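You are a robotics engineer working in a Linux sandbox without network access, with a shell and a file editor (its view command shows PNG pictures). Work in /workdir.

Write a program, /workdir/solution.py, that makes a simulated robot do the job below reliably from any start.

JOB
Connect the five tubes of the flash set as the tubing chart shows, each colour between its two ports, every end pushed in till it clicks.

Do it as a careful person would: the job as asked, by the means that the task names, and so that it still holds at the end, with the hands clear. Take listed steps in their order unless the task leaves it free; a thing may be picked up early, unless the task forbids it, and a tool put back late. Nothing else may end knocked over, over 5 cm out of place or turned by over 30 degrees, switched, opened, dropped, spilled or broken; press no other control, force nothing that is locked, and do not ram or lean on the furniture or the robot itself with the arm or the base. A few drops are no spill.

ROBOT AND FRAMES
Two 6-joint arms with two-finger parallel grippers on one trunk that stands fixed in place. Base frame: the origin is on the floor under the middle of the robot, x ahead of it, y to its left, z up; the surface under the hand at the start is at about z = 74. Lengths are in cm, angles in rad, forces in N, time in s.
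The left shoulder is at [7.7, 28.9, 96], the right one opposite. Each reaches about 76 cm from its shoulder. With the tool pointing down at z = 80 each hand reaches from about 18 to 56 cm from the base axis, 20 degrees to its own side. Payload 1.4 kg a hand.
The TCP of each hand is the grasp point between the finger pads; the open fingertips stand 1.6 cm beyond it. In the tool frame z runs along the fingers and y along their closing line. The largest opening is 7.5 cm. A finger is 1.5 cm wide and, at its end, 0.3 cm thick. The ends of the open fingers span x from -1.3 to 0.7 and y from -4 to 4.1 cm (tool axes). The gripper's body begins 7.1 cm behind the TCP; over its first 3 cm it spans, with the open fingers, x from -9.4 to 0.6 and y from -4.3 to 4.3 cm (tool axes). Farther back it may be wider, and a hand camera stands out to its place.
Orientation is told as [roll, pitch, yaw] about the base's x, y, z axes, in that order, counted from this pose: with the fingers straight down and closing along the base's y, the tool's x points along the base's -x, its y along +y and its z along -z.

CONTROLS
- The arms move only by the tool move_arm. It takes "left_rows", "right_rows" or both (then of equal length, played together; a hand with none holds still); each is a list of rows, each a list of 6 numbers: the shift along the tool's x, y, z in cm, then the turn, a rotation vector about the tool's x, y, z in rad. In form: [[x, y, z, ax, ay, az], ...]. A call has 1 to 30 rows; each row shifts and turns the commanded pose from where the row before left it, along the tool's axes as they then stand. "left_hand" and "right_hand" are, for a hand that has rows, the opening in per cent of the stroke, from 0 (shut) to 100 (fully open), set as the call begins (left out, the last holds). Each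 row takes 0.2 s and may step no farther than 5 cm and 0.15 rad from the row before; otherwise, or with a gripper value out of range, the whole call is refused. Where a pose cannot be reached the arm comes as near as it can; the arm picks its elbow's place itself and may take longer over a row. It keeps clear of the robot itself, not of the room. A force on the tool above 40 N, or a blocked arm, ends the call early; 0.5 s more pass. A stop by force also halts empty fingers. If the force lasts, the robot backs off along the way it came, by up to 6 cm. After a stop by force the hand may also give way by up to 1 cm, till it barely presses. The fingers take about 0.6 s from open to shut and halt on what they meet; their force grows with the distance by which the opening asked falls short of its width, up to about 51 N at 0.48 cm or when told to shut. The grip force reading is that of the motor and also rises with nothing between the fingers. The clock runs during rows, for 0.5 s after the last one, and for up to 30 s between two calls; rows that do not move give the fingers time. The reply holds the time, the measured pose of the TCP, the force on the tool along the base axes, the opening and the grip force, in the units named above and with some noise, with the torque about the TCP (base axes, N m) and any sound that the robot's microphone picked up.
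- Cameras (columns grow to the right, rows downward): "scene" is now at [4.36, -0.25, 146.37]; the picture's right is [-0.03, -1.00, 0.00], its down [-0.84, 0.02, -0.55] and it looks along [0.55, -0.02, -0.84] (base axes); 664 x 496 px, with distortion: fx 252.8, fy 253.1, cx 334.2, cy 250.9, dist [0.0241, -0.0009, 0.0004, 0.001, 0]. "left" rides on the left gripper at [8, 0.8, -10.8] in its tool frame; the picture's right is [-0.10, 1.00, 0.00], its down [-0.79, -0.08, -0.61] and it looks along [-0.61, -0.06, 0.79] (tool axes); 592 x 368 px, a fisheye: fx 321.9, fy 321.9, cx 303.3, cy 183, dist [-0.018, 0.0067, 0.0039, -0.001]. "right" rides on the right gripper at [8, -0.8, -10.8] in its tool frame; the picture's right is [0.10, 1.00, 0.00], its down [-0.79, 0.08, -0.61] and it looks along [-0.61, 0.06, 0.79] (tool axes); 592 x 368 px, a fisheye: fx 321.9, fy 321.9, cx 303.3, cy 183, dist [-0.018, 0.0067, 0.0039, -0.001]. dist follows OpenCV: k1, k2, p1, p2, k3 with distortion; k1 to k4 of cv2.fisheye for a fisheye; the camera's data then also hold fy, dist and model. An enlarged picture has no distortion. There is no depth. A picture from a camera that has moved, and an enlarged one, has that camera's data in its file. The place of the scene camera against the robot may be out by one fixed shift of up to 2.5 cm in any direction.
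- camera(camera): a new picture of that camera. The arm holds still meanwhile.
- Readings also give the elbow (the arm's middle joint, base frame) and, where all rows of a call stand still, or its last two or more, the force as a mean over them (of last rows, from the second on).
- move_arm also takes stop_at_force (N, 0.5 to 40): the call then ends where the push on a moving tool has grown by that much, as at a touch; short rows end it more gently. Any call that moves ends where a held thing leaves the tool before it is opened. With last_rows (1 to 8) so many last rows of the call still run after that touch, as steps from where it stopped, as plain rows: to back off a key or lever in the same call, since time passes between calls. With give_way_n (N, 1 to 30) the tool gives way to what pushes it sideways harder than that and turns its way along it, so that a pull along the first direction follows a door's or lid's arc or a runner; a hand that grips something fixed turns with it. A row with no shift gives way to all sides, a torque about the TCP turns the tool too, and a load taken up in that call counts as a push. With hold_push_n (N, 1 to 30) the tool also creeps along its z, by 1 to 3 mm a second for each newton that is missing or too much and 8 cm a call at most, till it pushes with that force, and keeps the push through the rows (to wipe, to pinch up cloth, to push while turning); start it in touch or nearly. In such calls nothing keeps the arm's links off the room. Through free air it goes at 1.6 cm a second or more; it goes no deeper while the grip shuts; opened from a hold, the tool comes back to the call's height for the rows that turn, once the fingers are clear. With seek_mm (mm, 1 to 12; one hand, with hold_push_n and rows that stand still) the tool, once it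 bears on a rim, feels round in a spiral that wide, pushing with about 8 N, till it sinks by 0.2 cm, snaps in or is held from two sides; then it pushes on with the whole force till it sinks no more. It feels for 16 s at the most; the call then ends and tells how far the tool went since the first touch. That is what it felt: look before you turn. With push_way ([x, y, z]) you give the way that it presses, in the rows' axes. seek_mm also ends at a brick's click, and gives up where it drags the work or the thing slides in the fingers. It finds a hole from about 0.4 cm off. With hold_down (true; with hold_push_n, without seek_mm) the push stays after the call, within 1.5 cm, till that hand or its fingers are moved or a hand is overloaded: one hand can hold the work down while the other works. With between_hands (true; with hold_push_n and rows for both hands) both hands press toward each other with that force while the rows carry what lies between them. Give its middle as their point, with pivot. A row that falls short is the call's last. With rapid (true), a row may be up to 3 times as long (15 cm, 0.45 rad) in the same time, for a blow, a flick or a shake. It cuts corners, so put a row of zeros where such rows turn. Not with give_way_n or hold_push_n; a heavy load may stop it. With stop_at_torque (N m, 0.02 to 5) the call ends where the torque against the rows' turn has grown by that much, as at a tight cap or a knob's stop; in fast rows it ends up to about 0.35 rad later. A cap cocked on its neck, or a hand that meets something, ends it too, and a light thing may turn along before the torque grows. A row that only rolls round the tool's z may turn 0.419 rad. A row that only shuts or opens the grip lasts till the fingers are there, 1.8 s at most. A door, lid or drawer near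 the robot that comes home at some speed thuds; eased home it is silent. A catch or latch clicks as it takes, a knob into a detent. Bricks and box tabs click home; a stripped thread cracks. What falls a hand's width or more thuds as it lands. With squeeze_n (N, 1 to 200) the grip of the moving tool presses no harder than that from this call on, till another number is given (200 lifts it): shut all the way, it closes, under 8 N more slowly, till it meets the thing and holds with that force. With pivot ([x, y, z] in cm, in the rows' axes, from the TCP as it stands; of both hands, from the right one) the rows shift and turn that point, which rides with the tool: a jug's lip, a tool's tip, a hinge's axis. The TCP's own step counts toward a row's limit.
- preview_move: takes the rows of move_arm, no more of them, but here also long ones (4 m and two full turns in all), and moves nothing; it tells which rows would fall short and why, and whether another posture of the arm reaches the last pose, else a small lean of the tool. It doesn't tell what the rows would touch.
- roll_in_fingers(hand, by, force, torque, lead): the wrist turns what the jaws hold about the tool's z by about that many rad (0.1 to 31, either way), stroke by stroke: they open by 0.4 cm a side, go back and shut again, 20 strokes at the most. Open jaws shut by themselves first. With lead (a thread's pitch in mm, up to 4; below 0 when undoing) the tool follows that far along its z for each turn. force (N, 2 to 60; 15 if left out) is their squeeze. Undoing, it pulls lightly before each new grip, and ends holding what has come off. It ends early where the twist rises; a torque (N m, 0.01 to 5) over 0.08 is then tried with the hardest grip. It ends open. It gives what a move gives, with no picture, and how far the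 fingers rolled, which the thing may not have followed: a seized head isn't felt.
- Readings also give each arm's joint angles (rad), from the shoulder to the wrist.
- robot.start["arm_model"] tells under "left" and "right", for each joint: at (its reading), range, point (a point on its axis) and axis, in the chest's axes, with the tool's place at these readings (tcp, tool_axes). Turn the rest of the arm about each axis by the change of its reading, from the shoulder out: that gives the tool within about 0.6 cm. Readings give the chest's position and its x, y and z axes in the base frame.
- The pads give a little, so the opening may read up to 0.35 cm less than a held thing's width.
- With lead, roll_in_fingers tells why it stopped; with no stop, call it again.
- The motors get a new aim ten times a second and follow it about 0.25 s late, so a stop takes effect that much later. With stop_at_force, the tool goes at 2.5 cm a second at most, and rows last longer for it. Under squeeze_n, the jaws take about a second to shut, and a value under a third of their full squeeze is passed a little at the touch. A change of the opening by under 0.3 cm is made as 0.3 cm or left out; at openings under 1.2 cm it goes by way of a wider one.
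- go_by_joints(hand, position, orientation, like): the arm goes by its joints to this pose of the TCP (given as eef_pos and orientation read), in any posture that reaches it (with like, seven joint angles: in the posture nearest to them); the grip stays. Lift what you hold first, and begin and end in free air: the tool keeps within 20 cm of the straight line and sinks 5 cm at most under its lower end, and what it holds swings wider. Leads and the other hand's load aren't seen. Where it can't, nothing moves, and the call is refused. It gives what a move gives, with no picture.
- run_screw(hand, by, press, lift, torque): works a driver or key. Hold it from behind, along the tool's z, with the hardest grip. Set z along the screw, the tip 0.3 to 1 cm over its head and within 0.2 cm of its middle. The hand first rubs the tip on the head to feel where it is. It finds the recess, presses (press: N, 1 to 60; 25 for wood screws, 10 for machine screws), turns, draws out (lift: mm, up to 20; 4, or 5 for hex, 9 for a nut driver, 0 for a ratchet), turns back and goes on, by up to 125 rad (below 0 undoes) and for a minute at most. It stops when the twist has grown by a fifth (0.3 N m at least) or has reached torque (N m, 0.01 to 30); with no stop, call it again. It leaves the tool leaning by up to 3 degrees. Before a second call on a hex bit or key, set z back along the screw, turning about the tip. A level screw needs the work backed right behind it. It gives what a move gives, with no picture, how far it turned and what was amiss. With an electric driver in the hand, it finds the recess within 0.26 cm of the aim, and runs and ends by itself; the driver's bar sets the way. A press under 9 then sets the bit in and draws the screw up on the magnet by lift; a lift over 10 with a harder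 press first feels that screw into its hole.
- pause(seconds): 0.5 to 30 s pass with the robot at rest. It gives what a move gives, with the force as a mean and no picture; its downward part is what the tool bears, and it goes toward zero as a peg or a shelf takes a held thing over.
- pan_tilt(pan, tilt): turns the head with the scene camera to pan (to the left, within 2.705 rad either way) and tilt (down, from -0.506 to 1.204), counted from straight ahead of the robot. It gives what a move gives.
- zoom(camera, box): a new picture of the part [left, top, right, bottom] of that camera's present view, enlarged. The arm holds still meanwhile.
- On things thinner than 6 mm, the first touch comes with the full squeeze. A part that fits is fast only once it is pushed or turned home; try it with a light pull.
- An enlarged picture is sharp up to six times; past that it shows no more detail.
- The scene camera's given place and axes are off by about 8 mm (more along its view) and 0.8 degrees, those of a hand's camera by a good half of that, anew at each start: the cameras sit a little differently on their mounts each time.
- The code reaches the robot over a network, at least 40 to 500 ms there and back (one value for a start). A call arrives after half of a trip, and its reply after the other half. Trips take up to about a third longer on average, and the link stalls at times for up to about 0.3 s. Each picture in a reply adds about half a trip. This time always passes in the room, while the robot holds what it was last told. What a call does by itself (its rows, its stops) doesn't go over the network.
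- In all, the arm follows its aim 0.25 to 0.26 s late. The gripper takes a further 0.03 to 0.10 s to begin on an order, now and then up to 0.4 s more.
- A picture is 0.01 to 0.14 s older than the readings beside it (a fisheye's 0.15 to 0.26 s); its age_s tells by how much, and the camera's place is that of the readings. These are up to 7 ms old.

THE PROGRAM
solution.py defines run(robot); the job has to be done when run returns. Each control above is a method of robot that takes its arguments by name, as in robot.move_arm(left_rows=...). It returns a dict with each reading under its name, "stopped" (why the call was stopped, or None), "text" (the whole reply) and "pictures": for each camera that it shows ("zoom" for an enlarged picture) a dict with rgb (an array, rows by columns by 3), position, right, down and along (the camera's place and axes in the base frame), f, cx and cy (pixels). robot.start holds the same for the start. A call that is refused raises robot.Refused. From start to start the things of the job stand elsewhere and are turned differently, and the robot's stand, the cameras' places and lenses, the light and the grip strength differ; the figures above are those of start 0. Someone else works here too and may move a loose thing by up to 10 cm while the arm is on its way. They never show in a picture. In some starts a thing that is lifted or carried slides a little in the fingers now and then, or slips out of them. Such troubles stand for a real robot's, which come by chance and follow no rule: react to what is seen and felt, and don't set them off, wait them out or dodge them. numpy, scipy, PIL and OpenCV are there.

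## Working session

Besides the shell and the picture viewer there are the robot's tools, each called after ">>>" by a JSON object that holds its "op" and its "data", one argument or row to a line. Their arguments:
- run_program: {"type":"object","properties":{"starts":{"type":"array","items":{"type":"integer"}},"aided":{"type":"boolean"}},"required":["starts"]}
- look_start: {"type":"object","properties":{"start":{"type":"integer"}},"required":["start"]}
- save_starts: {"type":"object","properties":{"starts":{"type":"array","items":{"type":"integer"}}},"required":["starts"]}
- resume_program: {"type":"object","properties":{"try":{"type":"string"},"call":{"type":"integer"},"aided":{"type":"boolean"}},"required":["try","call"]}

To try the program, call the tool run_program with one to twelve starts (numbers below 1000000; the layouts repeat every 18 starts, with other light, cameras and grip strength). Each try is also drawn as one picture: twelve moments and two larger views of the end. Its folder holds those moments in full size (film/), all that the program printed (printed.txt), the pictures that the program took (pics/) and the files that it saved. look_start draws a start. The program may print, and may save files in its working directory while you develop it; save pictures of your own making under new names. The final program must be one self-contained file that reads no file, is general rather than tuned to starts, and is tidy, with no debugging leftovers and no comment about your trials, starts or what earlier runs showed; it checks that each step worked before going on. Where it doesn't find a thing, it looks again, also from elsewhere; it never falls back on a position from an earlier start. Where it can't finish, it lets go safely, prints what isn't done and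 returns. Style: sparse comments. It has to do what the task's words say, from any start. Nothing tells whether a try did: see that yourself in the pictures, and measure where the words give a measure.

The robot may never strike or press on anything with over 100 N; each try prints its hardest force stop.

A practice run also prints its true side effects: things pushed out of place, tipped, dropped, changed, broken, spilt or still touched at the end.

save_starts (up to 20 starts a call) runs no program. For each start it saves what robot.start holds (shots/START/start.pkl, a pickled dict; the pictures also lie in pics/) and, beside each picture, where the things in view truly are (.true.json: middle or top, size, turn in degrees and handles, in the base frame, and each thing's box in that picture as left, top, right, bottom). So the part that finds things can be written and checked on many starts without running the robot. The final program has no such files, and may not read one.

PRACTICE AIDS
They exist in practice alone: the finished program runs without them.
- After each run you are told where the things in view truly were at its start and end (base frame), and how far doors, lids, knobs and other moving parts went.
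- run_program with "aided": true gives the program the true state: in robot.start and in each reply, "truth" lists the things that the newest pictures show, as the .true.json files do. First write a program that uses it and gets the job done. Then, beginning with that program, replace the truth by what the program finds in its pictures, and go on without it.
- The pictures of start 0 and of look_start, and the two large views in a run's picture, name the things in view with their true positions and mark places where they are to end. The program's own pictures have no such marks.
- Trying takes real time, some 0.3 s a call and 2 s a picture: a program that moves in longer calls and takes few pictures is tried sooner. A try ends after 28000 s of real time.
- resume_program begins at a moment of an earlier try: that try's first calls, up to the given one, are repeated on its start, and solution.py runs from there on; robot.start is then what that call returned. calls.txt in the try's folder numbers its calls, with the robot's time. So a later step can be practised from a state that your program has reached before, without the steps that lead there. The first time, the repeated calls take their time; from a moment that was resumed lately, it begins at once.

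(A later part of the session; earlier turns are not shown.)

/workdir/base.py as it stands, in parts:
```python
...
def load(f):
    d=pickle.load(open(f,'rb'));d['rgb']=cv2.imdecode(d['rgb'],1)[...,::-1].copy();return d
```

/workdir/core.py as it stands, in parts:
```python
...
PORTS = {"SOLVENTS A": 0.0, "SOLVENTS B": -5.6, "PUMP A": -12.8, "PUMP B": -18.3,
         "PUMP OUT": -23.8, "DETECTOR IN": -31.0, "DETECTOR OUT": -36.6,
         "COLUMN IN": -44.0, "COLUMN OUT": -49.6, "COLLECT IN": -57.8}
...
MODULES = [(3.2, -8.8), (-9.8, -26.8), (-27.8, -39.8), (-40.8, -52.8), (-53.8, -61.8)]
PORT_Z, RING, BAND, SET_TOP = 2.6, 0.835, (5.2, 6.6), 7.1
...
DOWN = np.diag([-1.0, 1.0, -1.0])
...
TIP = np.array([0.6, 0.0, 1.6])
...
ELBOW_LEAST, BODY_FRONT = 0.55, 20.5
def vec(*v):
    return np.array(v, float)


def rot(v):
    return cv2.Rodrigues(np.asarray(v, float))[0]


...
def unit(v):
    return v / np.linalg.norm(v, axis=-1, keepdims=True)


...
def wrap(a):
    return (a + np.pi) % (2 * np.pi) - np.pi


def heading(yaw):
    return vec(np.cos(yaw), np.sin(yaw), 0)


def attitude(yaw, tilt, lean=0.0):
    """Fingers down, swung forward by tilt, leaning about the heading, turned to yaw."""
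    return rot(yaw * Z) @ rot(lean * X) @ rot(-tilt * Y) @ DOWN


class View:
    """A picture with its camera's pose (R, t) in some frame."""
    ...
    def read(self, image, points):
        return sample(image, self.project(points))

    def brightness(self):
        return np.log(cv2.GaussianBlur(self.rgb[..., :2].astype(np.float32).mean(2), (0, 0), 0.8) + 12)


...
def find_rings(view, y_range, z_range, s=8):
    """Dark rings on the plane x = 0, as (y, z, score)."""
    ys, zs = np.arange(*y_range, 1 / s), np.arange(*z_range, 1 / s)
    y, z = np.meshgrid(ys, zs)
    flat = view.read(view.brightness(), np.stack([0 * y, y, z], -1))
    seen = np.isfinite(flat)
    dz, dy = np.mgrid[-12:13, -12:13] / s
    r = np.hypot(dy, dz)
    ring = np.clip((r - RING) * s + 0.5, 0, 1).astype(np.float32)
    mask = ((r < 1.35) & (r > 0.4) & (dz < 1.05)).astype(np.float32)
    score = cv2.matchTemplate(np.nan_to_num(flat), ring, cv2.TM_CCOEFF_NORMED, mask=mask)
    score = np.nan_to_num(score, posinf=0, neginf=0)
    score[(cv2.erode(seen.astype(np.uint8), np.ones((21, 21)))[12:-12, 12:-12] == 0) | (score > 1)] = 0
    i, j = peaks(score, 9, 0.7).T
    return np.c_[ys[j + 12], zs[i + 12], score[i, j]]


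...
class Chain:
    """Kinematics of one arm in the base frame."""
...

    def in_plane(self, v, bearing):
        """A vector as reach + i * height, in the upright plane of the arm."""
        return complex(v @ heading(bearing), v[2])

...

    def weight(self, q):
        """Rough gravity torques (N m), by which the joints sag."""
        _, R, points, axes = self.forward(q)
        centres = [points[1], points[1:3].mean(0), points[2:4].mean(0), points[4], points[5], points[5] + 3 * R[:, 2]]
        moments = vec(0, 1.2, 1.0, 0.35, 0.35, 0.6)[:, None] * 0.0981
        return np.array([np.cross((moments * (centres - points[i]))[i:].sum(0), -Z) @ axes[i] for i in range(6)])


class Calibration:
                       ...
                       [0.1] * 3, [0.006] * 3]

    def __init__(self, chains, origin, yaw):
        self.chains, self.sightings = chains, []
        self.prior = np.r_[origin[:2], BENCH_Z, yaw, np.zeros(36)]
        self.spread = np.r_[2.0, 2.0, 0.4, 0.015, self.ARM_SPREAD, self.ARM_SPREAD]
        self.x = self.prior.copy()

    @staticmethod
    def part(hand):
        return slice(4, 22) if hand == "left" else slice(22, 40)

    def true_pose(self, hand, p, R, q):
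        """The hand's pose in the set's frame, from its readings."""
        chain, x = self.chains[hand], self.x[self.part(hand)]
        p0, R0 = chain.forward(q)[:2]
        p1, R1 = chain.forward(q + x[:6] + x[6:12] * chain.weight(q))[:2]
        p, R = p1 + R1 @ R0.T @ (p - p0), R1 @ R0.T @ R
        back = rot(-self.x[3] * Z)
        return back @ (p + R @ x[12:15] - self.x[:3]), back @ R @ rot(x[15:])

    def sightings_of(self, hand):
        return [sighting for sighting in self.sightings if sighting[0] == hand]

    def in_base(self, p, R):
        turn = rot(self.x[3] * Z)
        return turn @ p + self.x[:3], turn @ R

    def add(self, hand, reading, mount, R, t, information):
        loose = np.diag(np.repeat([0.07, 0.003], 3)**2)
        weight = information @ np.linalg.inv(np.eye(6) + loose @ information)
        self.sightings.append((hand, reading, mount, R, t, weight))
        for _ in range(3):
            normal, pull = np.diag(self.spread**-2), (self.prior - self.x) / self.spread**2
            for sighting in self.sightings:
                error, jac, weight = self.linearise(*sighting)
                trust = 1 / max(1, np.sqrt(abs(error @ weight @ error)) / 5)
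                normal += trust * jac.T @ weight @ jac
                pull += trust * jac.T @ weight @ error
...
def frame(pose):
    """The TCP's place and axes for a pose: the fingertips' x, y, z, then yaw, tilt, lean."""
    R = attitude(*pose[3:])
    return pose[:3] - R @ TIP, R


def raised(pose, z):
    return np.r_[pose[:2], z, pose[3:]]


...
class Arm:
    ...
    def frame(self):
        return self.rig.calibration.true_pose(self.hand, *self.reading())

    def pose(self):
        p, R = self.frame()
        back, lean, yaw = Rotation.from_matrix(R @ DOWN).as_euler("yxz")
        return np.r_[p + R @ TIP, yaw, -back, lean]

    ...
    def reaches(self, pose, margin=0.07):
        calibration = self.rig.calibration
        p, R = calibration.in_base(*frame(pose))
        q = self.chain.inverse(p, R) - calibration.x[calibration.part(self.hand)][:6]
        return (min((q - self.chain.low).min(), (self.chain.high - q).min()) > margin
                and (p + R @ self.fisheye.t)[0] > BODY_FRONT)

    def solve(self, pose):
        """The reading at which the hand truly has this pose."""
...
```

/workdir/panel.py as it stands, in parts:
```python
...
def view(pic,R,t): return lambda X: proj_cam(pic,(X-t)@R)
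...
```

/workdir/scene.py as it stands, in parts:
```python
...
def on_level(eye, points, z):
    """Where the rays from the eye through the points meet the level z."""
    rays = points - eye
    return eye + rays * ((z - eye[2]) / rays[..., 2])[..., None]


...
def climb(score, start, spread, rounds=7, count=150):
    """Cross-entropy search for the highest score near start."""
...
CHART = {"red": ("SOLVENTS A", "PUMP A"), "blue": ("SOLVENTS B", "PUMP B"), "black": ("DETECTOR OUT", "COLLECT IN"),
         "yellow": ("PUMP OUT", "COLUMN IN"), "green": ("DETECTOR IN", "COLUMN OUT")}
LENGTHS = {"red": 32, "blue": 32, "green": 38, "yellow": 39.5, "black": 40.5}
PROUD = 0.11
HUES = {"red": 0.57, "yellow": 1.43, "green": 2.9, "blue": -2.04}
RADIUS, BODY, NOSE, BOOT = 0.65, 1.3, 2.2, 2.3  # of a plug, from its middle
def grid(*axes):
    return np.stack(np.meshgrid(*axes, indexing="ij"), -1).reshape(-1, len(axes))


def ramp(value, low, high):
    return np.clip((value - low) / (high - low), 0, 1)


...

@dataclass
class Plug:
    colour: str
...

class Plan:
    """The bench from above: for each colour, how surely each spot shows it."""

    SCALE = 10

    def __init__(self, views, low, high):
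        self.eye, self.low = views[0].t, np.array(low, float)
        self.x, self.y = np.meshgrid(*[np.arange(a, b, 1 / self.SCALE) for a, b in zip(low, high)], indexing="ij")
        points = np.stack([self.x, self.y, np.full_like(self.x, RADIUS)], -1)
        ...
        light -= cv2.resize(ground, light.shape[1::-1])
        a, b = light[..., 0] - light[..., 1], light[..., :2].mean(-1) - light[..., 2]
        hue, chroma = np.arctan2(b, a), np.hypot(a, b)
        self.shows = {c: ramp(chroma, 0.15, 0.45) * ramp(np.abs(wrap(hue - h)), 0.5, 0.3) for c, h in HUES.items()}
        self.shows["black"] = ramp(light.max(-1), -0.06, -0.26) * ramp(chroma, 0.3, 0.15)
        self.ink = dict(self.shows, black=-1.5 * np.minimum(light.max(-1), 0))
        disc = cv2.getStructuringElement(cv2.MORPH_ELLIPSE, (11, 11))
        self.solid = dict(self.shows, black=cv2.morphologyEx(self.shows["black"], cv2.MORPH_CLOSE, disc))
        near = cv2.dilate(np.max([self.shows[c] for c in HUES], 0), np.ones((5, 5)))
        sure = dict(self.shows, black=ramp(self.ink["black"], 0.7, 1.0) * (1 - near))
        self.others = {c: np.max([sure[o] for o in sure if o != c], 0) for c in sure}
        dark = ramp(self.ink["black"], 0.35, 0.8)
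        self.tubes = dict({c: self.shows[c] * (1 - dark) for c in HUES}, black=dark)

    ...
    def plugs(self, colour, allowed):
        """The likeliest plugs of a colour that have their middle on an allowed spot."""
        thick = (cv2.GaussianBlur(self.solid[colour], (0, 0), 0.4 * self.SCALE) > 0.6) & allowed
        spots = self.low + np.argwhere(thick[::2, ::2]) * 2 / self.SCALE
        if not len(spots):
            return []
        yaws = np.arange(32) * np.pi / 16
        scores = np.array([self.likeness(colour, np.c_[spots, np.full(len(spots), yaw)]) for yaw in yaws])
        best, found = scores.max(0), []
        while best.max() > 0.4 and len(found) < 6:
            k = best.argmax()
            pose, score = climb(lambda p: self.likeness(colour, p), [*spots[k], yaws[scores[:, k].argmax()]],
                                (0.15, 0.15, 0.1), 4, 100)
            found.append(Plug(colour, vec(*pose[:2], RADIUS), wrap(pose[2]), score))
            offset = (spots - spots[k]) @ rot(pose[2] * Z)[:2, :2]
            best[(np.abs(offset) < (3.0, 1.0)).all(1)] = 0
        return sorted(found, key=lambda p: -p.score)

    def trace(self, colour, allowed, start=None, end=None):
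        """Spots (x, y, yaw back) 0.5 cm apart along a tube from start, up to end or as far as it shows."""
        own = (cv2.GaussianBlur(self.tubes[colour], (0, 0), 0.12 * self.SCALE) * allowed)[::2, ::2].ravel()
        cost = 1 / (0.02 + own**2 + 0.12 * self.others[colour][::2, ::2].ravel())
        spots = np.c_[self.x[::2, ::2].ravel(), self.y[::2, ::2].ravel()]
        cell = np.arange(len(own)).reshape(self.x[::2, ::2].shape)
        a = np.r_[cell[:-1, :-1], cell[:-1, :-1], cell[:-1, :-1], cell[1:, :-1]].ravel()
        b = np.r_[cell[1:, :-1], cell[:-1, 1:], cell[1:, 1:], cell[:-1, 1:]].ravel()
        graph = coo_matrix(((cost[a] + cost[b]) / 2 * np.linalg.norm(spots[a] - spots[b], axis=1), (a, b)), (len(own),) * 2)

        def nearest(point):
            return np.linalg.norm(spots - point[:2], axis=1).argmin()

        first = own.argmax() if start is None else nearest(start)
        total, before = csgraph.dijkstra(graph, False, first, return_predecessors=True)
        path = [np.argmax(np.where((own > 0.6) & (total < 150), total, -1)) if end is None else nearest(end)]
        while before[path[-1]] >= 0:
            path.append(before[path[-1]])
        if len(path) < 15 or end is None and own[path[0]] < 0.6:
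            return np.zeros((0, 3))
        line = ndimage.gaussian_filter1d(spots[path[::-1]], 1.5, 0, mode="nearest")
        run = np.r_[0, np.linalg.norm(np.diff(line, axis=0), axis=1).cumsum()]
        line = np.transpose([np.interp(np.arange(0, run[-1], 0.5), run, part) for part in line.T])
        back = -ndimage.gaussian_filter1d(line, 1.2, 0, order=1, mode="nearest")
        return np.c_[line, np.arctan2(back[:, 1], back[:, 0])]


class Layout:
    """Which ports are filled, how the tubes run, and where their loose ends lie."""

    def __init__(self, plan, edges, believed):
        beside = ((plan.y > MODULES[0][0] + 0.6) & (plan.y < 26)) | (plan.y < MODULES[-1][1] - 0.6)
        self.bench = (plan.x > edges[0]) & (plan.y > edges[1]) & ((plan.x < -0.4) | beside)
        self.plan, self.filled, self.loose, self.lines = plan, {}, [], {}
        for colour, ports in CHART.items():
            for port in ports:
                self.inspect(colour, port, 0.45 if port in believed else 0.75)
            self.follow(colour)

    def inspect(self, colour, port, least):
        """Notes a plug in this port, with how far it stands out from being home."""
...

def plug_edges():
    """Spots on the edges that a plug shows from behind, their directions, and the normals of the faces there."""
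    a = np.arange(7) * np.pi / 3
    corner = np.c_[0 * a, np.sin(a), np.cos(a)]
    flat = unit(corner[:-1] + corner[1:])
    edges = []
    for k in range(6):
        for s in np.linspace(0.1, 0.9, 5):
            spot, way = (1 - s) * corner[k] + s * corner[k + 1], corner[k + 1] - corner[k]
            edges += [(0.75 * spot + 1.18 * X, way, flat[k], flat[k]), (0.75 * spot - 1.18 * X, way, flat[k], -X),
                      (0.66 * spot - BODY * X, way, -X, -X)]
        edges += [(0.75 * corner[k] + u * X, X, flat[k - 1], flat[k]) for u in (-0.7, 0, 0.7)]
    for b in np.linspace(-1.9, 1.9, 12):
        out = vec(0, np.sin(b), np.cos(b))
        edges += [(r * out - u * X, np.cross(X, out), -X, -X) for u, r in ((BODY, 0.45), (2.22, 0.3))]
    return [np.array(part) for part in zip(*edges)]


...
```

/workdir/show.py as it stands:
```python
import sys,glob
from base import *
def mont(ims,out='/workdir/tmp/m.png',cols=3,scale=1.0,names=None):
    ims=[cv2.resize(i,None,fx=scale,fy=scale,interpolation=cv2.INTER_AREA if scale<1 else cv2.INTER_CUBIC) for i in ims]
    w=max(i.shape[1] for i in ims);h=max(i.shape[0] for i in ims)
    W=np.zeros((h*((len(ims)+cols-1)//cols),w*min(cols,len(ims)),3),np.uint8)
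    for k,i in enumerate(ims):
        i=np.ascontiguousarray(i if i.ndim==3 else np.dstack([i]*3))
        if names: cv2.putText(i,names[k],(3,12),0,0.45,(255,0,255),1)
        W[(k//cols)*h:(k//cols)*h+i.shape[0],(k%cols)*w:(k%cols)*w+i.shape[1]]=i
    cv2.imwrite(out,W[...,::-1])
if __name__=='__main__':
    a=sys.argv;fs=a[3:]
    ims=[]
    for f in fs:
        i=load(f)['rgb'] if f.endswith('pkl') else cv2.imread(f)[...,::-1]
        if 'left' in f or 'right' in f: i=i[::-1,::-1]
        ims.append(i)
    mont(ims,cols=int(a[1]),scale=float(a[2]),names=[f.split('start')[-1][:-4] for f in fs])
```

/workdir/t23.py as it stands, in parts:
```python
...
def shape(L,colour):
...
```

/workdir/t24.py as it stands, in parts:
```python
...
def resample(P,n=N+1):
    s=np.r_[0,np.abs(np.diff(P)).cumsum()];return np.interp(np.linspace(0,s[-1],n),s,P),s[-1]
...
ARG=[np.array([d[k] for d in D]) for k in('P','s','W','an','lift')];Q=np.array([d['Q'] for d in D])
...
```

View /workdir/tmp/m.png

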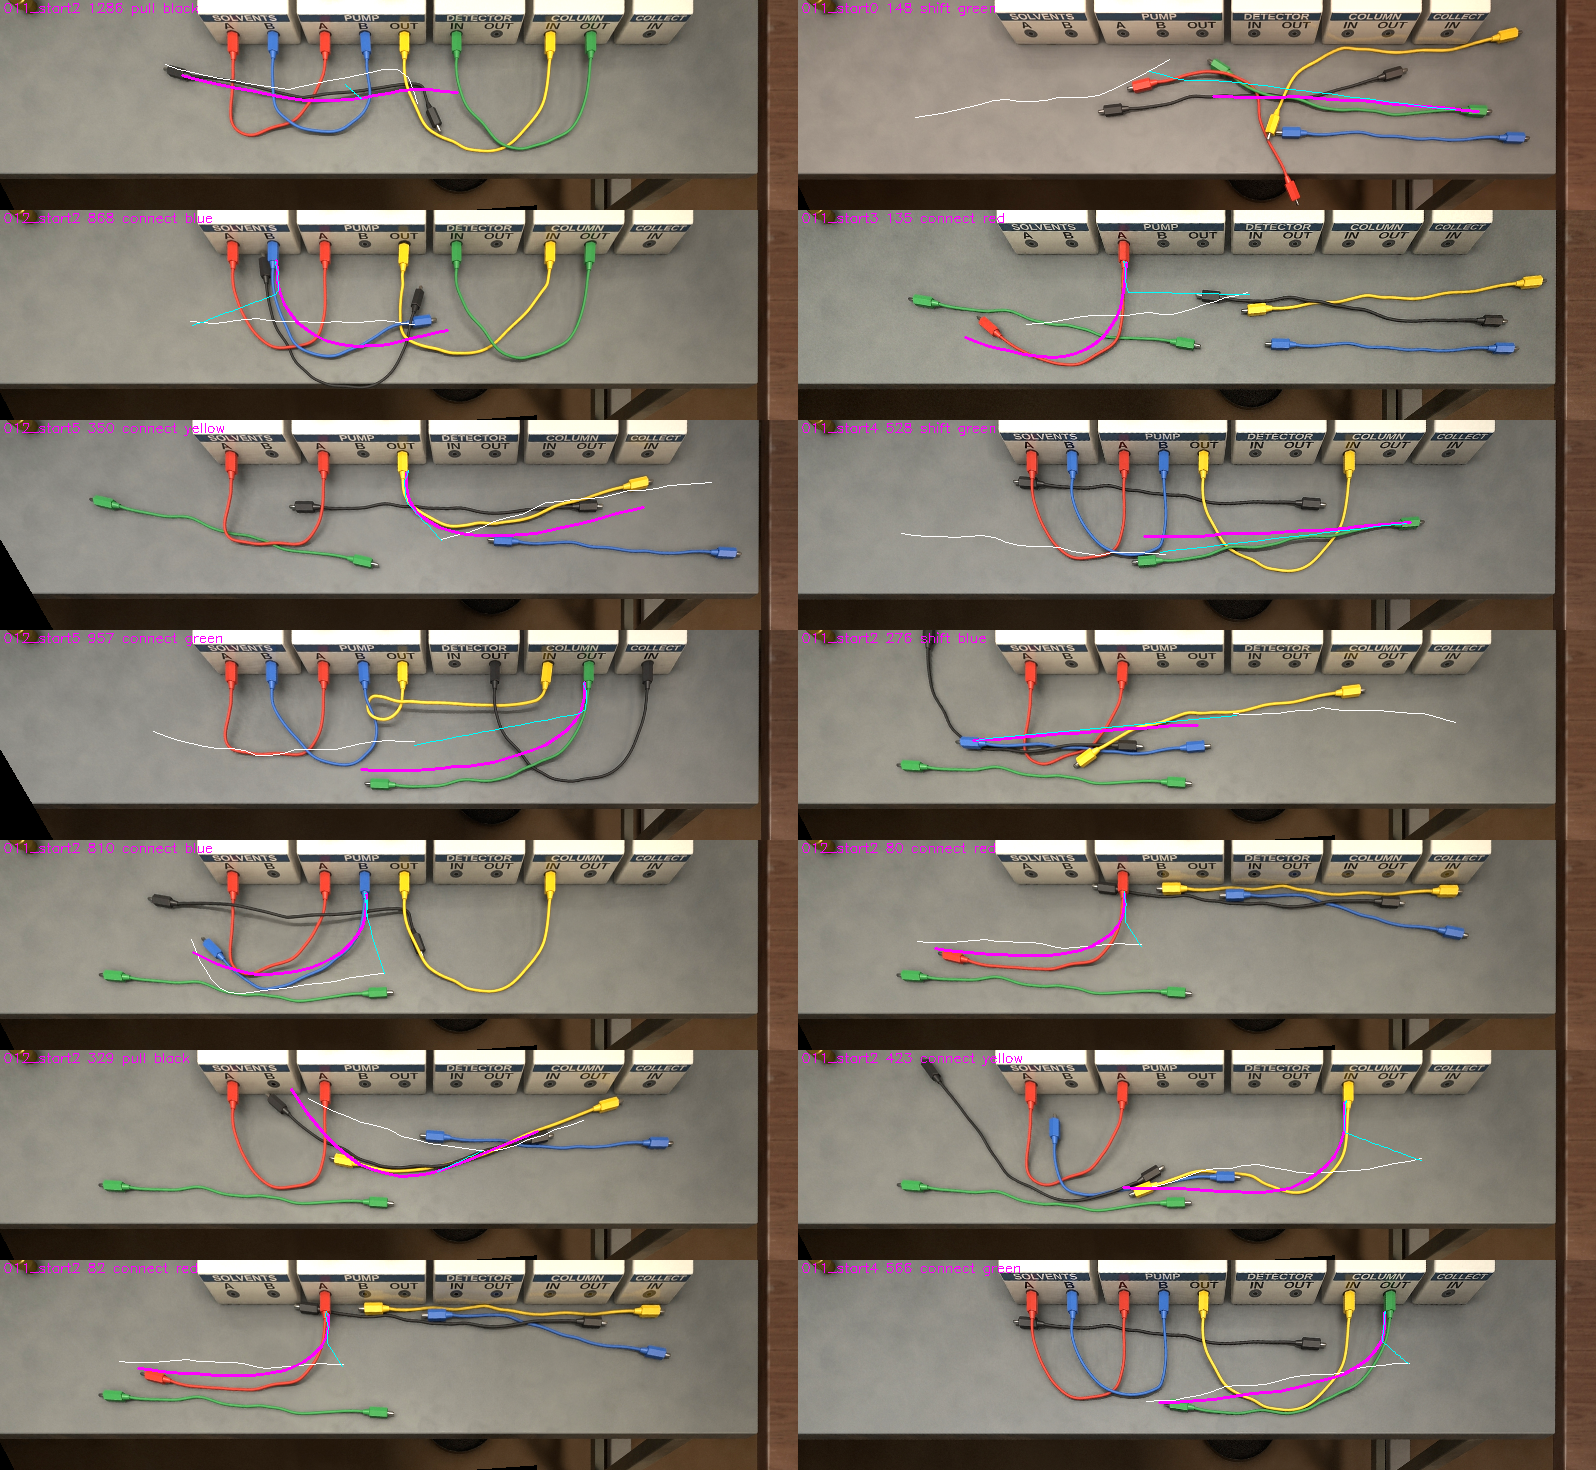

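```bash
cd /workdir; cat > t26.py <<'E'
from t24 import *
rows=[]
for m in pickle.load(open('tmp/moves.pkl','rb')):
    g=m['path'][0][0];g=g[0]+1j*g[1]
    c=[(np.abs(resample(v[0],200)[0]-g).min(),k) for k,v in m['before'].items() if v and not all(v[1])]
    k=min(c)[1] if c and min(c)[0]<1.2 else None
    worst=0,None
    for o,v in m['before'].items():
        if o==k or not v or all(v[1]) or k is None: continue
        a=m['after'][o]
        if not a: continue
        P,Q=resample(v[0])[0],resample(a[0])[0]
        d=min(np.abs(P-Q).max(),np.abs(P-Q[::-1]).max());worst=max(worst,(d,o))
    if worst[0]>2.5: rows.append((worst,m,k))
print(len(rows))
def px(P): return np.c_[(34-P.imag)*7,(6-P.real)*7].round().astype(np.int32)
rows.sort(key=lambda r:-r[0][0]);ims=[];names=[]
a=int(sys.argv[1])
for (d,o),m,k in rows[a:a+8]:
    W=np.array([p[0] for p in m['path']]);im=m['img'][0].copy();cv2.polylines(im,[px(W[:,0]+1j*W[:,1])],False,(0,255,255),1)
    ims+=[im,m['img'][1]];names+=[f"{m['run'][5:]} {m['t']:.0f} {k} moved {o} {d:.0f}",'']
mont(ims,cols=2,names=names);print([round(r[0][0]) for r in rows])
E
python t26.py 0
```

```text
15
[50, 18, 16, 13, 11, 10, 9, 9, 9, 8, 6, 5, 4, 3, 3]
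```

View /workdir/tmp/m.png

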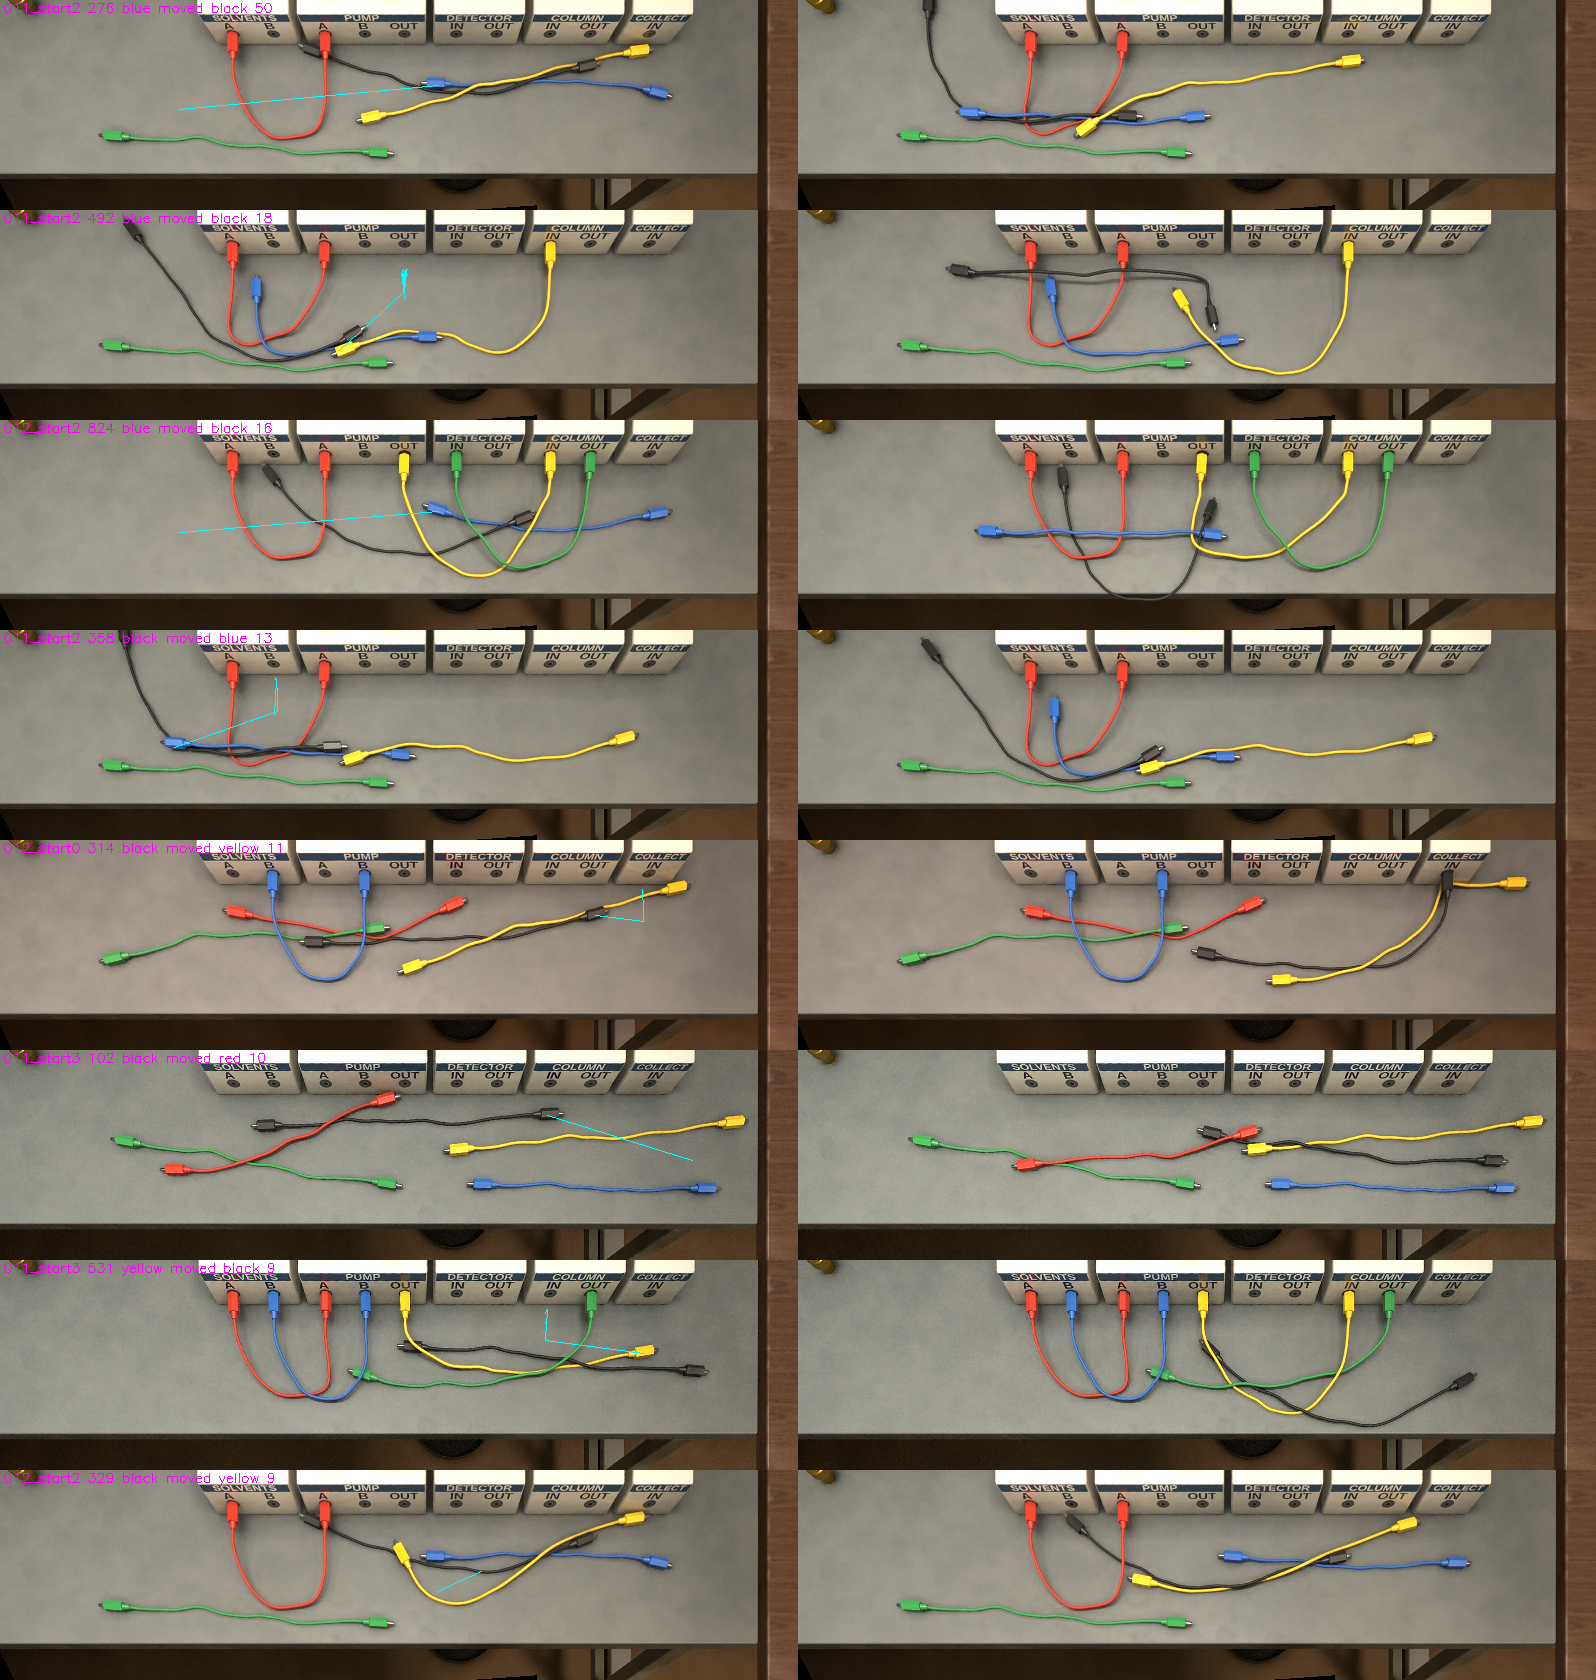

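```bash
cd /workdir; python - <<'E'
s=open('core.py').read()
s=s.replace('''def heading(yaw):
    return vec(np.cos(yaw), np.sin(yaw), 0)


def attitude(yaw, tilt, lean=0.0):
    """Fingers down, swung forward by tilt, leaning about the heading, turned to yaw."""
    return rot(yaw * Z) @ rot(lean * X) @ rot(-tilt * Y) @ DOWN
''','''def stack(*parts):
    return np.stack(np.broadcast_arrays(*parts), -1).astype(float)


def heading(yaw):
    return stack(np.cos(yaw), np.sin(yaw), 0)


def attitude(yaw, tilt, lean=0.0):
    """Fingers down, swung forward by tilt, leaning about the heading, turned to yaw."""
    angles = stack(yaw, lean, -tilt)
    return Rotation.from_euler("ZXY", angles.reshape(-1, 3)).as_matrix().reshape(*angles.shape, 3) @ DOWN
''')
a=s.index('    def in_plane(self, v, bearing):');b=s.index('    def weight(self, q):')
s=s[:a]+'''    @staticmethod
    def in_plane(v, bearing):
        """A vector as reach + i * height, in the upright plane of the arm."""
        return (v * heading(bearing)).sum(-1) + 1j * v[..., 2]

    def inverse(self, p, R):
        """The joint angles for poses, with the elbow up; it is straight for a pose too far away."""
        wrist, along = p + R @ self.wrist - self.points[0], R[..., 2]
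        bearing = np.arctan2(wrist[..., 1], wrist[..., 0])
        shoulder, upper, fore, link = self.links
        pitch = np.angle(link / self.in_plane(along, bearing))
        span = self.in_plane(wrist, bearing) - shoulder - link * np.exp(-1j * pitch)
        rise = np.arccos(np.clip((abs(upper)**2 + abs(span)**2 - abs(fore)**2) / (2 * abs(upper * span)), -1, 1))
        elbow = abs(upper) * np.exp(1j * (np.angle(span) + rise))
        first, second = np.angle(upper / elbow), np.angle(fore / (span - elbow))
        across = heading(bearing + np.pi / 2)
        hinge = (np.cross(along, across)[..., None] * R).sum(-2)
        roll = np.angle(flat(heading(self.bearing) @ self.tool) / flat(hinge))
        swivel = np.arcsin((along * across).sum(-1)) - np.arcsin(self.tool[:, 2] @ heading(self.bearing + np.pi / 2))
        change = stack(bearing - self.bearing, first, second - first, pitch - second, swivel, roll)
        return wrap(self.at + self.senses * change)

'''+s[b:]
s=s.replace('''def heading(yaw):''','''def flat(points):
    """Points seen from above, as x + i * y."""
    return points[..., 0] + 1j * points[..., 1]


def heading(yaw):''')
s=s.replace("        return turn @ p + self.x[:3], turn @ R","        return p @ turn.T + self.x[:3], turn @ R")
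s=s.replace('''    R = attitude(*pose[3:])
    return pose[:3] - R @ TIP, R''','''    R = attitude(pose[..., 3], pose[..., 4], pose[..., 5])
    return pose[..., :3] - R @ TIP, R''')
s=s.replace("    return np.r_[pose[:2], z, pose[3:]]","    return np.where(np.arange(6) == 2, z, pose)")
s=s.replace('''        return (min((q - self.chain.low).min(), (self.chain.high - q).min()) > margin
                and (p + R @ self.fisheye.t)[0] > BODY_FRONT)''','''        return ((np.minimum(q - self.chain.low, self.chain.high - q).min(-1) > margin)
                & ((p + R @ self.fisheye.t)[..., 0] > BODY_FRONT))''')
s=s.replace('''    flat = view.read(view.brightness(), np.stack([0 * y, y, z], -1))
    seen = np.isfinite(flat)''','''    face = view.read(view.brightness(), stack(0, y, z))
    seen = np.isfinite(face)''').replace("np.nan_to_num(flat), ring","np.nan_to_num(face), ring")
open('core.py','w').write(s)
s=open('scene.py').read()
s=s.replace("    flat = unit(corner[:-1] + corner[1:])","    face = unit(corner[:-1] + corner[1:])").replace("flat[k]","face[k]").replace("flat[k - 1]","face[k - 1]")
open('scene.py','w').write(s)
E
cat > t27.py <<'E'
import importlib.util,pickle,numpy as np,core
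sp=importlib.util.spec_from_file_location('old','tmp/core_v3.py');old=importlib.util.module_from_spec(sp);sp.loader.exec_module(old)
st=pickle.load(open('shots/0/start.pkl','rb'));rng=np.random.default_rng(0)
P=np.c_[rng.uniform(20,50,300),rng.uniform(-40,40,300),rng.uniform(74,90,300),rng.uniform(-2,2,300),rng.uniform(0,.8,300),rng.uniform(-.3,.3,300)]
for h in core.HANDS:
    a=core.Chain(st,h).inverse(*core.frame(P.reshape(30,10,6))).reshape(-1,6);c=old.Chain(st,h);b=np.array([c.inverse(*old.frame(p)) for p in P]);print(np.abs(a-b).max(),np.abs(core.Chain(st,h).inverse(*core.frame(P[0]))-b[0]).max())
E
python t27.py
cat > t28.py <<'E'
from t24 import *
def drag2(shapes,behind,paths,anchored,par):
    k,tau,plug,reach,boot,res=par
    link=np.abs(np.diff(shapes)).mean(1,keepdims=True);arc=link*np.arange(N+1)
    angles=np.unwrap(np.angle(np.diff(shapes)))
    lever=np.clip(np.c_[arc,behind][:,:,None]-arc[:,None,:-1],0,link[:,None]);lever=lever[:,:-1]-lever[:,-1:]
    held=np.arange(N)==np.clip(behind[:,None]//link,0,N-1)
    fr=link*(res+(1-res)*ramp(np.abs(arc-behind[:,None]),0.5*reach,reach));fr[:,[0,-1]]*=plug
    stiff=np.r_[boot,np.ones(N-3),boot];bending=np.diff(np.eye(N),axis=0)
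    clamp=1e4*held;clamp[:,-1]+=1e4*anchored
    grip,turn=flat(paths),paths[...,3]-paths[:,:1,3];first=angles;course=[shapes];change=0
    for t in range(1,paths.shape[1]):
        before,angles=angles,angles+0.5*change
        for _ in range(3):
            way=np.exp(1j*angles);slip=grip[:,t,None]+np.einsum('bij,bj->bi',lever,way)-course[-1]
            w=fr/(np.abs(slip)+EPS);w[:,-1]+=300*anchored
            y=np.diff(angles-before);v=tau*stiff/(np.abs(y)+0.004);ke=k*stiff/link
            H=(lever.transpose(0,2,1)*w[:,None])@lever*np.cos(angles[:,None]-angles[:,:,None])+(bending.T*(v+ke)[:,None])@bending+clamp[:,None]*np.eye(N)
            g=(np.einsum('bi,bij->bj',w*slip,lever)/way).imag+(v*y+ke*np.diff(angles))@bending+clamp*(angles-first-held*turn[:,t,None])
            angles=angles-np.clip(np.linalg.solve(H,g[...,None])[...,0],-0.4,0.4)
        change=angles-before
        course.append(grip[:,t,None]+np.einsum('bij,bj->bi',lever,np.exp(1j*angles)))
    return np.array(course)
EPS=0.003
P,s,W,an,_=ARG
idx=np.linspace(0,24,17);W=np.array([[np.interp(idx,np.arange(25),w) for w in Wi.T] for Wi in W]).transpose(0,2,1)
if __name__=='__main__':
    def err2(par): return np.abs(drag2(P,s,W,an,par)[-1]-Q)
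    def cost(x):
        e=err2(np.exp(x));return np.log1p(e.mean(1)).mean()+0.5*np.log1p(e[:,[0,-1]].max(1)).mean()
    from scipy.optimize import minimize
    for x0 in ([900,70,6,25,2.5,0.5],[300,10,3,12,5,0.1]):
        x=np.log(x0);t0=time.time();print(cost(x),time.time()-t0)
        r=minimize(cost,x,method='Nelder-Mead',options=dict(maxfev=400,initial_simplex=x+np.vstack([np.zeros(6),np.eye(6)*0.8])))
        par=np.exp(r.x);print(r.fun,par);e=err2(par);print(np.percentile(e.mean(1),[25,50,75,90]),np.percentile(e[:,[0,-1]].max(1),[25,50,75,90]))
E
time python t28.py
```

```text
2.6645352591003757e-15 8.881784197001252e-16
1.199040866595169e-14 0.0
0.9426216782815168 0.17925214767456055
0.8786390597723073 [  308.56    25.56     9.91    70.44 28697.28     0.25]
[0.38 0.58 1.25 1.96] [0.26 0.6  1.41 2.38]
1.0313571214360024 0.14582276344299316
0.8942704673886049 [  545.43    42.13     3.87    32.22 12881.29     0.02]
[0.38 0.63 1.33 2.02] [0.28 0.59 1.37 2.34]
real	1m53.755s
user	1m45.746s
sys	0m5.892s
```

```bash
cd /workdir; cat > t29.py <<'E'
from t28 import *
from scipy.optimize import minimize
def err2(par): return drag2(P,s,W,an,par)[-1]-Q
for reach,res in((1,1),(30,0.1),(20,0.2)):
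    def cost(x):
        k,t,p=np.exp(x);e=np.abs(err2([k,t,p,reach,100,res]));return np.log1p(e.mean(1)).mean()+0.5*np.log1p(e[:,[0,-1]].max(1)).mean()
    x=np.log([900,80,8]);r=minimize(cost,x,method='Nelder-Mead',options=dict(maxfev=90,initial_simplex=x+np.vstack([np.zeros(3),np.eye(3)*0.6])))
    k,t,p=np.exp(r.x);e=err2([k,t,p,reach,100,res]);print(r.fun,k,t,p,np.percentile(np.abs(e).mean(1),[50,75,90]),np.percentile(np.abs(e)[:,[0,-1]].max(1),[50,75,90]),np.percentile(e[~an,-1].real,[5,25,50,75,95]))
# the fling of blue
m=[m for m in pickle.load(open('tmp/moves.pkl','rb')) if '012_start1' in m['run'] and abs(m['t']-461)<2][0]
Pb=resample(m['before']['blue'][0])[0];Pb=Pb if Pb[0].imag>Pb[-1].imag else Pb[::-1]
w=np.array([p[0] for p in m['path']]);mid=np.linspace(w[0],w[1],14);mid[1:-1,0]=np.minimum(mid[1:-1,0],-5.5);w=np.vstack([mid,np.linspace(w[1],w[-1],4)[1:]])
print(drag2(Pb[None],np.array([0.3]),w[None],np.array([False]),[k,t,p,reach,100,res])[:,0,[10,-1]])
E
time python t29.py; ls runs/012_start1/film
```

```text
0.8988466615944104 1139.7530744159915 68.02039807367461 11.941209573177208 [0.67 1.22 1.91] [0.63 1.4  2.49] [-0.99 -0.08  0.19  0.63  2.28]
0.8943841284583978 598.5821896643264 45.872138255426066 4.517693967977028 [0.63 1.29 1.91] [0.62 1.36 2.41] [-1.3  -0.35  0.19  0.61  2.2 ]
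0.8987354949702181 913.3019511512164 61.24768009281797 8.917256011778322 [0.65 1.18 1.88] [0.61 1.38 2.48] [-0.99 -0.16  0.21  0.6   2.25]
[[-14.8 -38.47j -14.23-54.38j]
 [-14.87-36.9j  -14.26-52.87j]
 [-14.92-35.35j -14.33-51.32j]
 [-14.97-33.75j -14.45-49.74j]
 [-15.03-32.12j -14.59-48.11j]
 [-15.09-30.45j -14.73-46.45j]
 [-15.14-28.75j -14.88-44.75j]
 [-15.19-27.02j -15.03-43.03j]
 [-15.22-25.25j -15.18-41.26j]
 [-15.24-23.46j -15.33-39.47j]
 [-15.24-21.64j -15.48-37.65j]
 [-15.22-19.79j -15.63-35.8j ]
 [-15.18-17.92j -15.77-33.92j]
 [-15.11-16.02j -15.89-32.01j]
 [-14.31-15.6j  -15.97-31.53j]
 [-13.46-15.24j -16.02-31.04j]
 [-12.56-14.88j -16.02-30.51j]]
00_0s.png
01_50s.png
02_135s.png
03_221s.png
04_365s.png
05_572s.png
06_885s.png
07_1097s.png
08_1176s.png
09_1452s.png
10_1989s.png
11_2263s.png
real	0m38.249s
user	0m35.461s
sys	0m2.460s
```

```bash
cd /workdir; python - <<'E'
s=open('core.py').read()
s=s.replace('''def heading(yaw):''','''def upright(spots, z):
    return stack(np.real(spots), np.imag(spots), z)


def towards(yaw):
    return np.exp(1j * yaw)


def heading(yaw):''').replace("np.exp(-1j * pitch)","towards(-pitch)").replace("np.exp(1j * (np.angle(span) + rise))","towards(np.angle(span) + rise)")
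open('core.py','w').write(s)

s=open('scene.py').read()
a=s.index('@dataclass\nclass Plug:');b=s.index('class Plan:')
s=s[:a]+'''def spaced(line, step):
    """Evenly spaced spots along a line, about a step apart."""
    run = np.r_[0, np.abs(np.diff(line)).cumsum()]
    return np.interp(np.linspace(0, run[-1], max(2, round(run[-1] / step) + 1)), run, line)


@dataclass
class Plug:
    centre: complex
    yaw: float
    score: float = 1.0

    def at(self, ahead):
        return self.centre + ahead * towards(self.yaw)


@dataclass
class Tube:
    colour: str
    spots: np.ndarray  # 0.5 cm apart, from the middle of one plug to that of the other
    ends: list  # each a loose Plug, the name of a port, or None where the end does not show
    covers: list  # (spot, colour) wherever another tube lies over this one

    def turned(self):
        return Tube(self.colour, self.spots[::-1], self.ends[::-1], self.covers)

    def from_loose_ends(self):
        return [tube for tube in (self, self.turned()) if not isinstance(tube.ends[0], str)]

    @property
    def anchored(self):
        return any(isinstance(end, str) for end in self.ends)

    def outline(self):
        body = flat(grid(np.linspace(-1.0, NOSE, 8), [-0.4, 0.4]))
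        return np.concatenate([spaced(self.spots, 0.25), *[end.at(body) for end in self.ends if isinstance(end, Plug)]])


'''+s[b:]
s=s.replace('''        near = cv2.dilate(np.max([self.shows[c] for c in HUES], 0), np.ones((5, 5)))''','''        near = cv2.dilate(np.max([self.shows[c] for c in HUES], 0), np.ones((5, 5)))''')
s=s.replace("found.append(Plug(colour, vec(*pose[:2], RADIUS), wrap(pose[2]), score))","found.append(Plug(flat(pose), wrap(pose[2]), score))")
a=s.index('    def trace(self');b=s.index('def plug_edges():')
s=s[:a]+'''    def trace(self, colour, allowed, start=None, end=None):
        """Spots 0.5 cm apart along a tube from start, up to end or as far as it shows."""
        own = (cv2.GaussianBlur(self.tubes[colour], (0, 0), 0.12 * self.SCALE) * allowed)[::2, ::2].ravel()
        cost = 1 / (0.02 + own**2 + 0.12 * self.others[colour][::2, ::2].ravel())
        spots = (self.x + 1j * self.y)[::2, ::2].ravel()
        cell = np.arange(len(own)).reshape(self.x[::2, ::2].shape)
        a = np.r_[cell[:-1, :-1], cell[:-1, :-1], cell[:-1, :-1], cell[1:, :-1]].ravel()
        b = np.r_[cell[1:, :-1], cell[:-1, 1:], cell[1:, 1:], cell[:-1, 1:]].ravel()
        graph = coo_matrix(((cost[a] + cost[b]) / 2 * np.abs(spots[a] - spots[b]), (a, b)), (len(own),) * 2)
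        first = own.argmax() if start is None else np.abs(spots - start).argmin()
        total, before = csgraph.dijkstra(graph, False, first, return_predecessors=True)
        path = [np.argmax(np.where((own > 0.6) & (total < 150), total, -1)) if end is None else np.abs(spots - end).argmin()]
        while before[path[-1]] >= 0:
            path.append(before[path[-1]])
        if len(path) < 15 or end is None and own[path[0]] < 0.6:
            return spots[:0]
        return spaced(ndimage.gaussian_filter1d(spots[path[::-1]], 1.5, mode="nearest"), 0.5)


class Layout:
    """Which ports are filled, how the tubes run, and which lies over which."""

    def __init__(self, plan, edges, believed):
        beside = ((plan.y > MODULES[0][0] + 0.6) & (plan.y < 26)) | (plan.y < MODULES[-1][1] - 0.6)
        self.bench = (plan.x > edges[0]) & (plan.y > edges[1]) & ((plan.x < -0.4) | beside)
        self.plan, self.filled, self.tubes, self.lines = plan, {}, [], {}
        for colour, ports in CHART.items():
            for port in ports:
                self.inspect(colour, port, 0.45 if port in believed else 0.75)
            self.follow(colour)
        for tube in self.tubes:
            tube.covers += self.covers(tube)

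    def inspect(self, colour, port, least):
        """Notes a plug in this port, with how far it stands out from being home."""
        (x, y, yaw), score = climb(partial(self.plan.likeness, colour, z=PORT_Z), [-BODY - 0.1, PORTS[port], 0],
                                   (0.35, 0.1, 0.05), 6, 200)
        out = 0.06 - BODY - x
        if score > least and -0.4 < out < 1.1 and abs(y - PORTS[port]) < 0.45 and abs(yaw) < 0.35:
            self.filled[port] = out if score > 0.7 else 0.0

    def follow(self, colour):
        plan, allowed, length = self.plan, self.bench.copy(), LENGTHS[colour] - 2 * BOOT
        ends, boots = [port for port in CHART[colour] if port in self.filled], []
        for port in ends:
            middle, boot = flat(on_level(plan.eye, stack([-BODY, -BODY - BOOT], PORTS[port], PORT_Z), RADIUS))
            allowed &= np.abs(plan.x + 1j * plan.y - middle) > 2.0
            boots.append(boot)
        for plug in plan.plugs(colour, allowed) if len(ends) < 2 else []:
            if len(ends) == 2 or plug.score < 0.6:
                break
            boot = plug.at(-BOOT)
            if plug.score > 0.8 or not ends or abs(len(plan.trace(colour, self.bench, boots[0], boot)) / 2 - length) < 4:
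                ends.append(plug)
                boots.append(boot)
        line = plan.trace(colour, self.bench, *(boots or plan.trace(colour, self.bench)[-1:]))
        line = line if len(ends) == 2 else line[:int(2 * length)]
        if len(line) < 6:
            return
        ends += [None] * (2 - len(ends))
        height, middles, run = 0.25, [], np.arange(len(line)) / 2
        for end, part, far in zip(ends, (line, line[::-1]), (run, run[::-1])):
            if isinstance(end, str):
                height = height + (PORT_Z - 0.25) * np.cos(ramp(far, 0, 11) * np.pi / 2)**2
                middles.append(complex(-BODY, PORTS[end]))
            else:
                height = height + (RADIUS - 0.25) * ramp(far, 4, 0)
                middles.append(end.centre if end else part[0] + BOOT * towards(np.angle(part[0] - part[3])))
        spots = np.r_[middles[0], flat(on_level(plan.eye, upright(line, RADIUS), height)), middles[1]]
        self.lines[colour] = line
        self.tubes.append(Tube(colour, spaced(spots, 0.5), ends, []))

    def covers(self, tube):
        noses = [[end.at(NOSE)] if isinstance(end, Plug) else [] for end in tube.ends]
        line = spaced(np.r_[noses[0], self.lines[tube.colour], noses[1]], 0.125)
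        shows = {colour: self.plan.read(self.plan.tubes[colour], upright(line, 0)) for colour in self.lines}
        for colour, other in self.lines.items():
            near = np.abs(line[:, None] - other).min(1) < 2.5
            labels, count = ndimage.label(ndimage.binary_closing(
                near & (shows[tube.colour] < 0.35) & (shows[colour] > 0.6), np.ones(7)))
            yield from ((line[labels == k + 1].mean(), colour) for k in range(count))

    def undone(self):
        return [port for port in PORTS if self.filled.get(port, np.inf) > PROUD]


'''+s[b:]
open('scene.py','w').write(s)
E
cat > t30.py <<'E'
"""draws Layout for surveys: t30.py RUN first last step [RUN ...]"""
import sys,glob,pickle
from scene import *
from base import load
from show import mont
def rundir(a): return glob.glob(f'/workdir/runs/{a}*')[0]
def plan_img(vs,low=(-21,-78),high=(3,32),s=7.3):
    x,y=np.meshgrid(np.arange(high[0],low[0],-1/s),np.arange(high[1],low[1],-1/s),indexing='ij')
    P=np.stack([x,y,np.full_like(x,RADIUS)],-1)
    L=np.array([v.read(v.rgb.astype(np.float32),P) for v in vs]);n=np.isfinite(L).sum(0)
    im=np.nan_to_num(L).sum(0)/np.maximum(n,1)
    return np.clip(im*140/np.median(im[len(im)//2]),0,255).astype(np.uint8)
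def px(P): P=np.atleast_1d(P);return np.c_[(32-P.imag)*7.3,(3-P.real)*7.3].round().astype(np.int32)
COL=dict(red=(255,0,0),blue=(0,90,255),green=(0,200,0),yellow=(255,255,0),black=(0,0,0))
def surveys(args):
    for i in range(0,len(args),4):
        run=rundir(args[i]);fs=sorted(glob.glob(run+'/k/*scene_survey.pkl'));G=[fs[i:i+3] for i in range(0,len(fs),3)]
        for g in G[slice(*map(int,args[i+1:i+4]))]:
            ds=[load(f) for f in g];yield run,ds,[View(d).at(*ds[0]['scene_pose']) for d in ds]
if __name__=='__main__':
    ims=[];names=[]
    for run,ds,vs in surveys(sys.argv[1:]):
        L=Layout(Plan(vs,(-22,-78),(10,36)),(-18.8,-74.2),ds[0]['filled']);im=plan_img(vs);txt=''
        for t in L.tubes:
            if t.from_loose_ends():
                for e,sp in zip(t.ends,t.spots[[0,-1]]):
                    if e is None: cv2.drawMarker(im,tuple(px(sp)[0]),(255,0,255),1,10)
                for sp,c in t.covers: cv2.circle(im,tuple(px(sp)[0]),8,COL[c],1)
                txt+=f" {t.colour[:3]}{len(t.spots)/2-LENGTHS[t.colour]:+.0f}<"+','.join(c[:3] for _,c in t.covers)
        ims.append(im);names.append(f"{run[-8:]} {ds[0]['read']['time_s']:.0f}"+txt)
    mont(ims,cols=2,names=names)
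E
time python t30.py 012_start0 0 6 1 012_start1 0 6 2 012_start2 0 16 2 011_start3 0 1 1
```

```text
real	0m26.522s
user	0m26.640s
sys	0m0.373s
```

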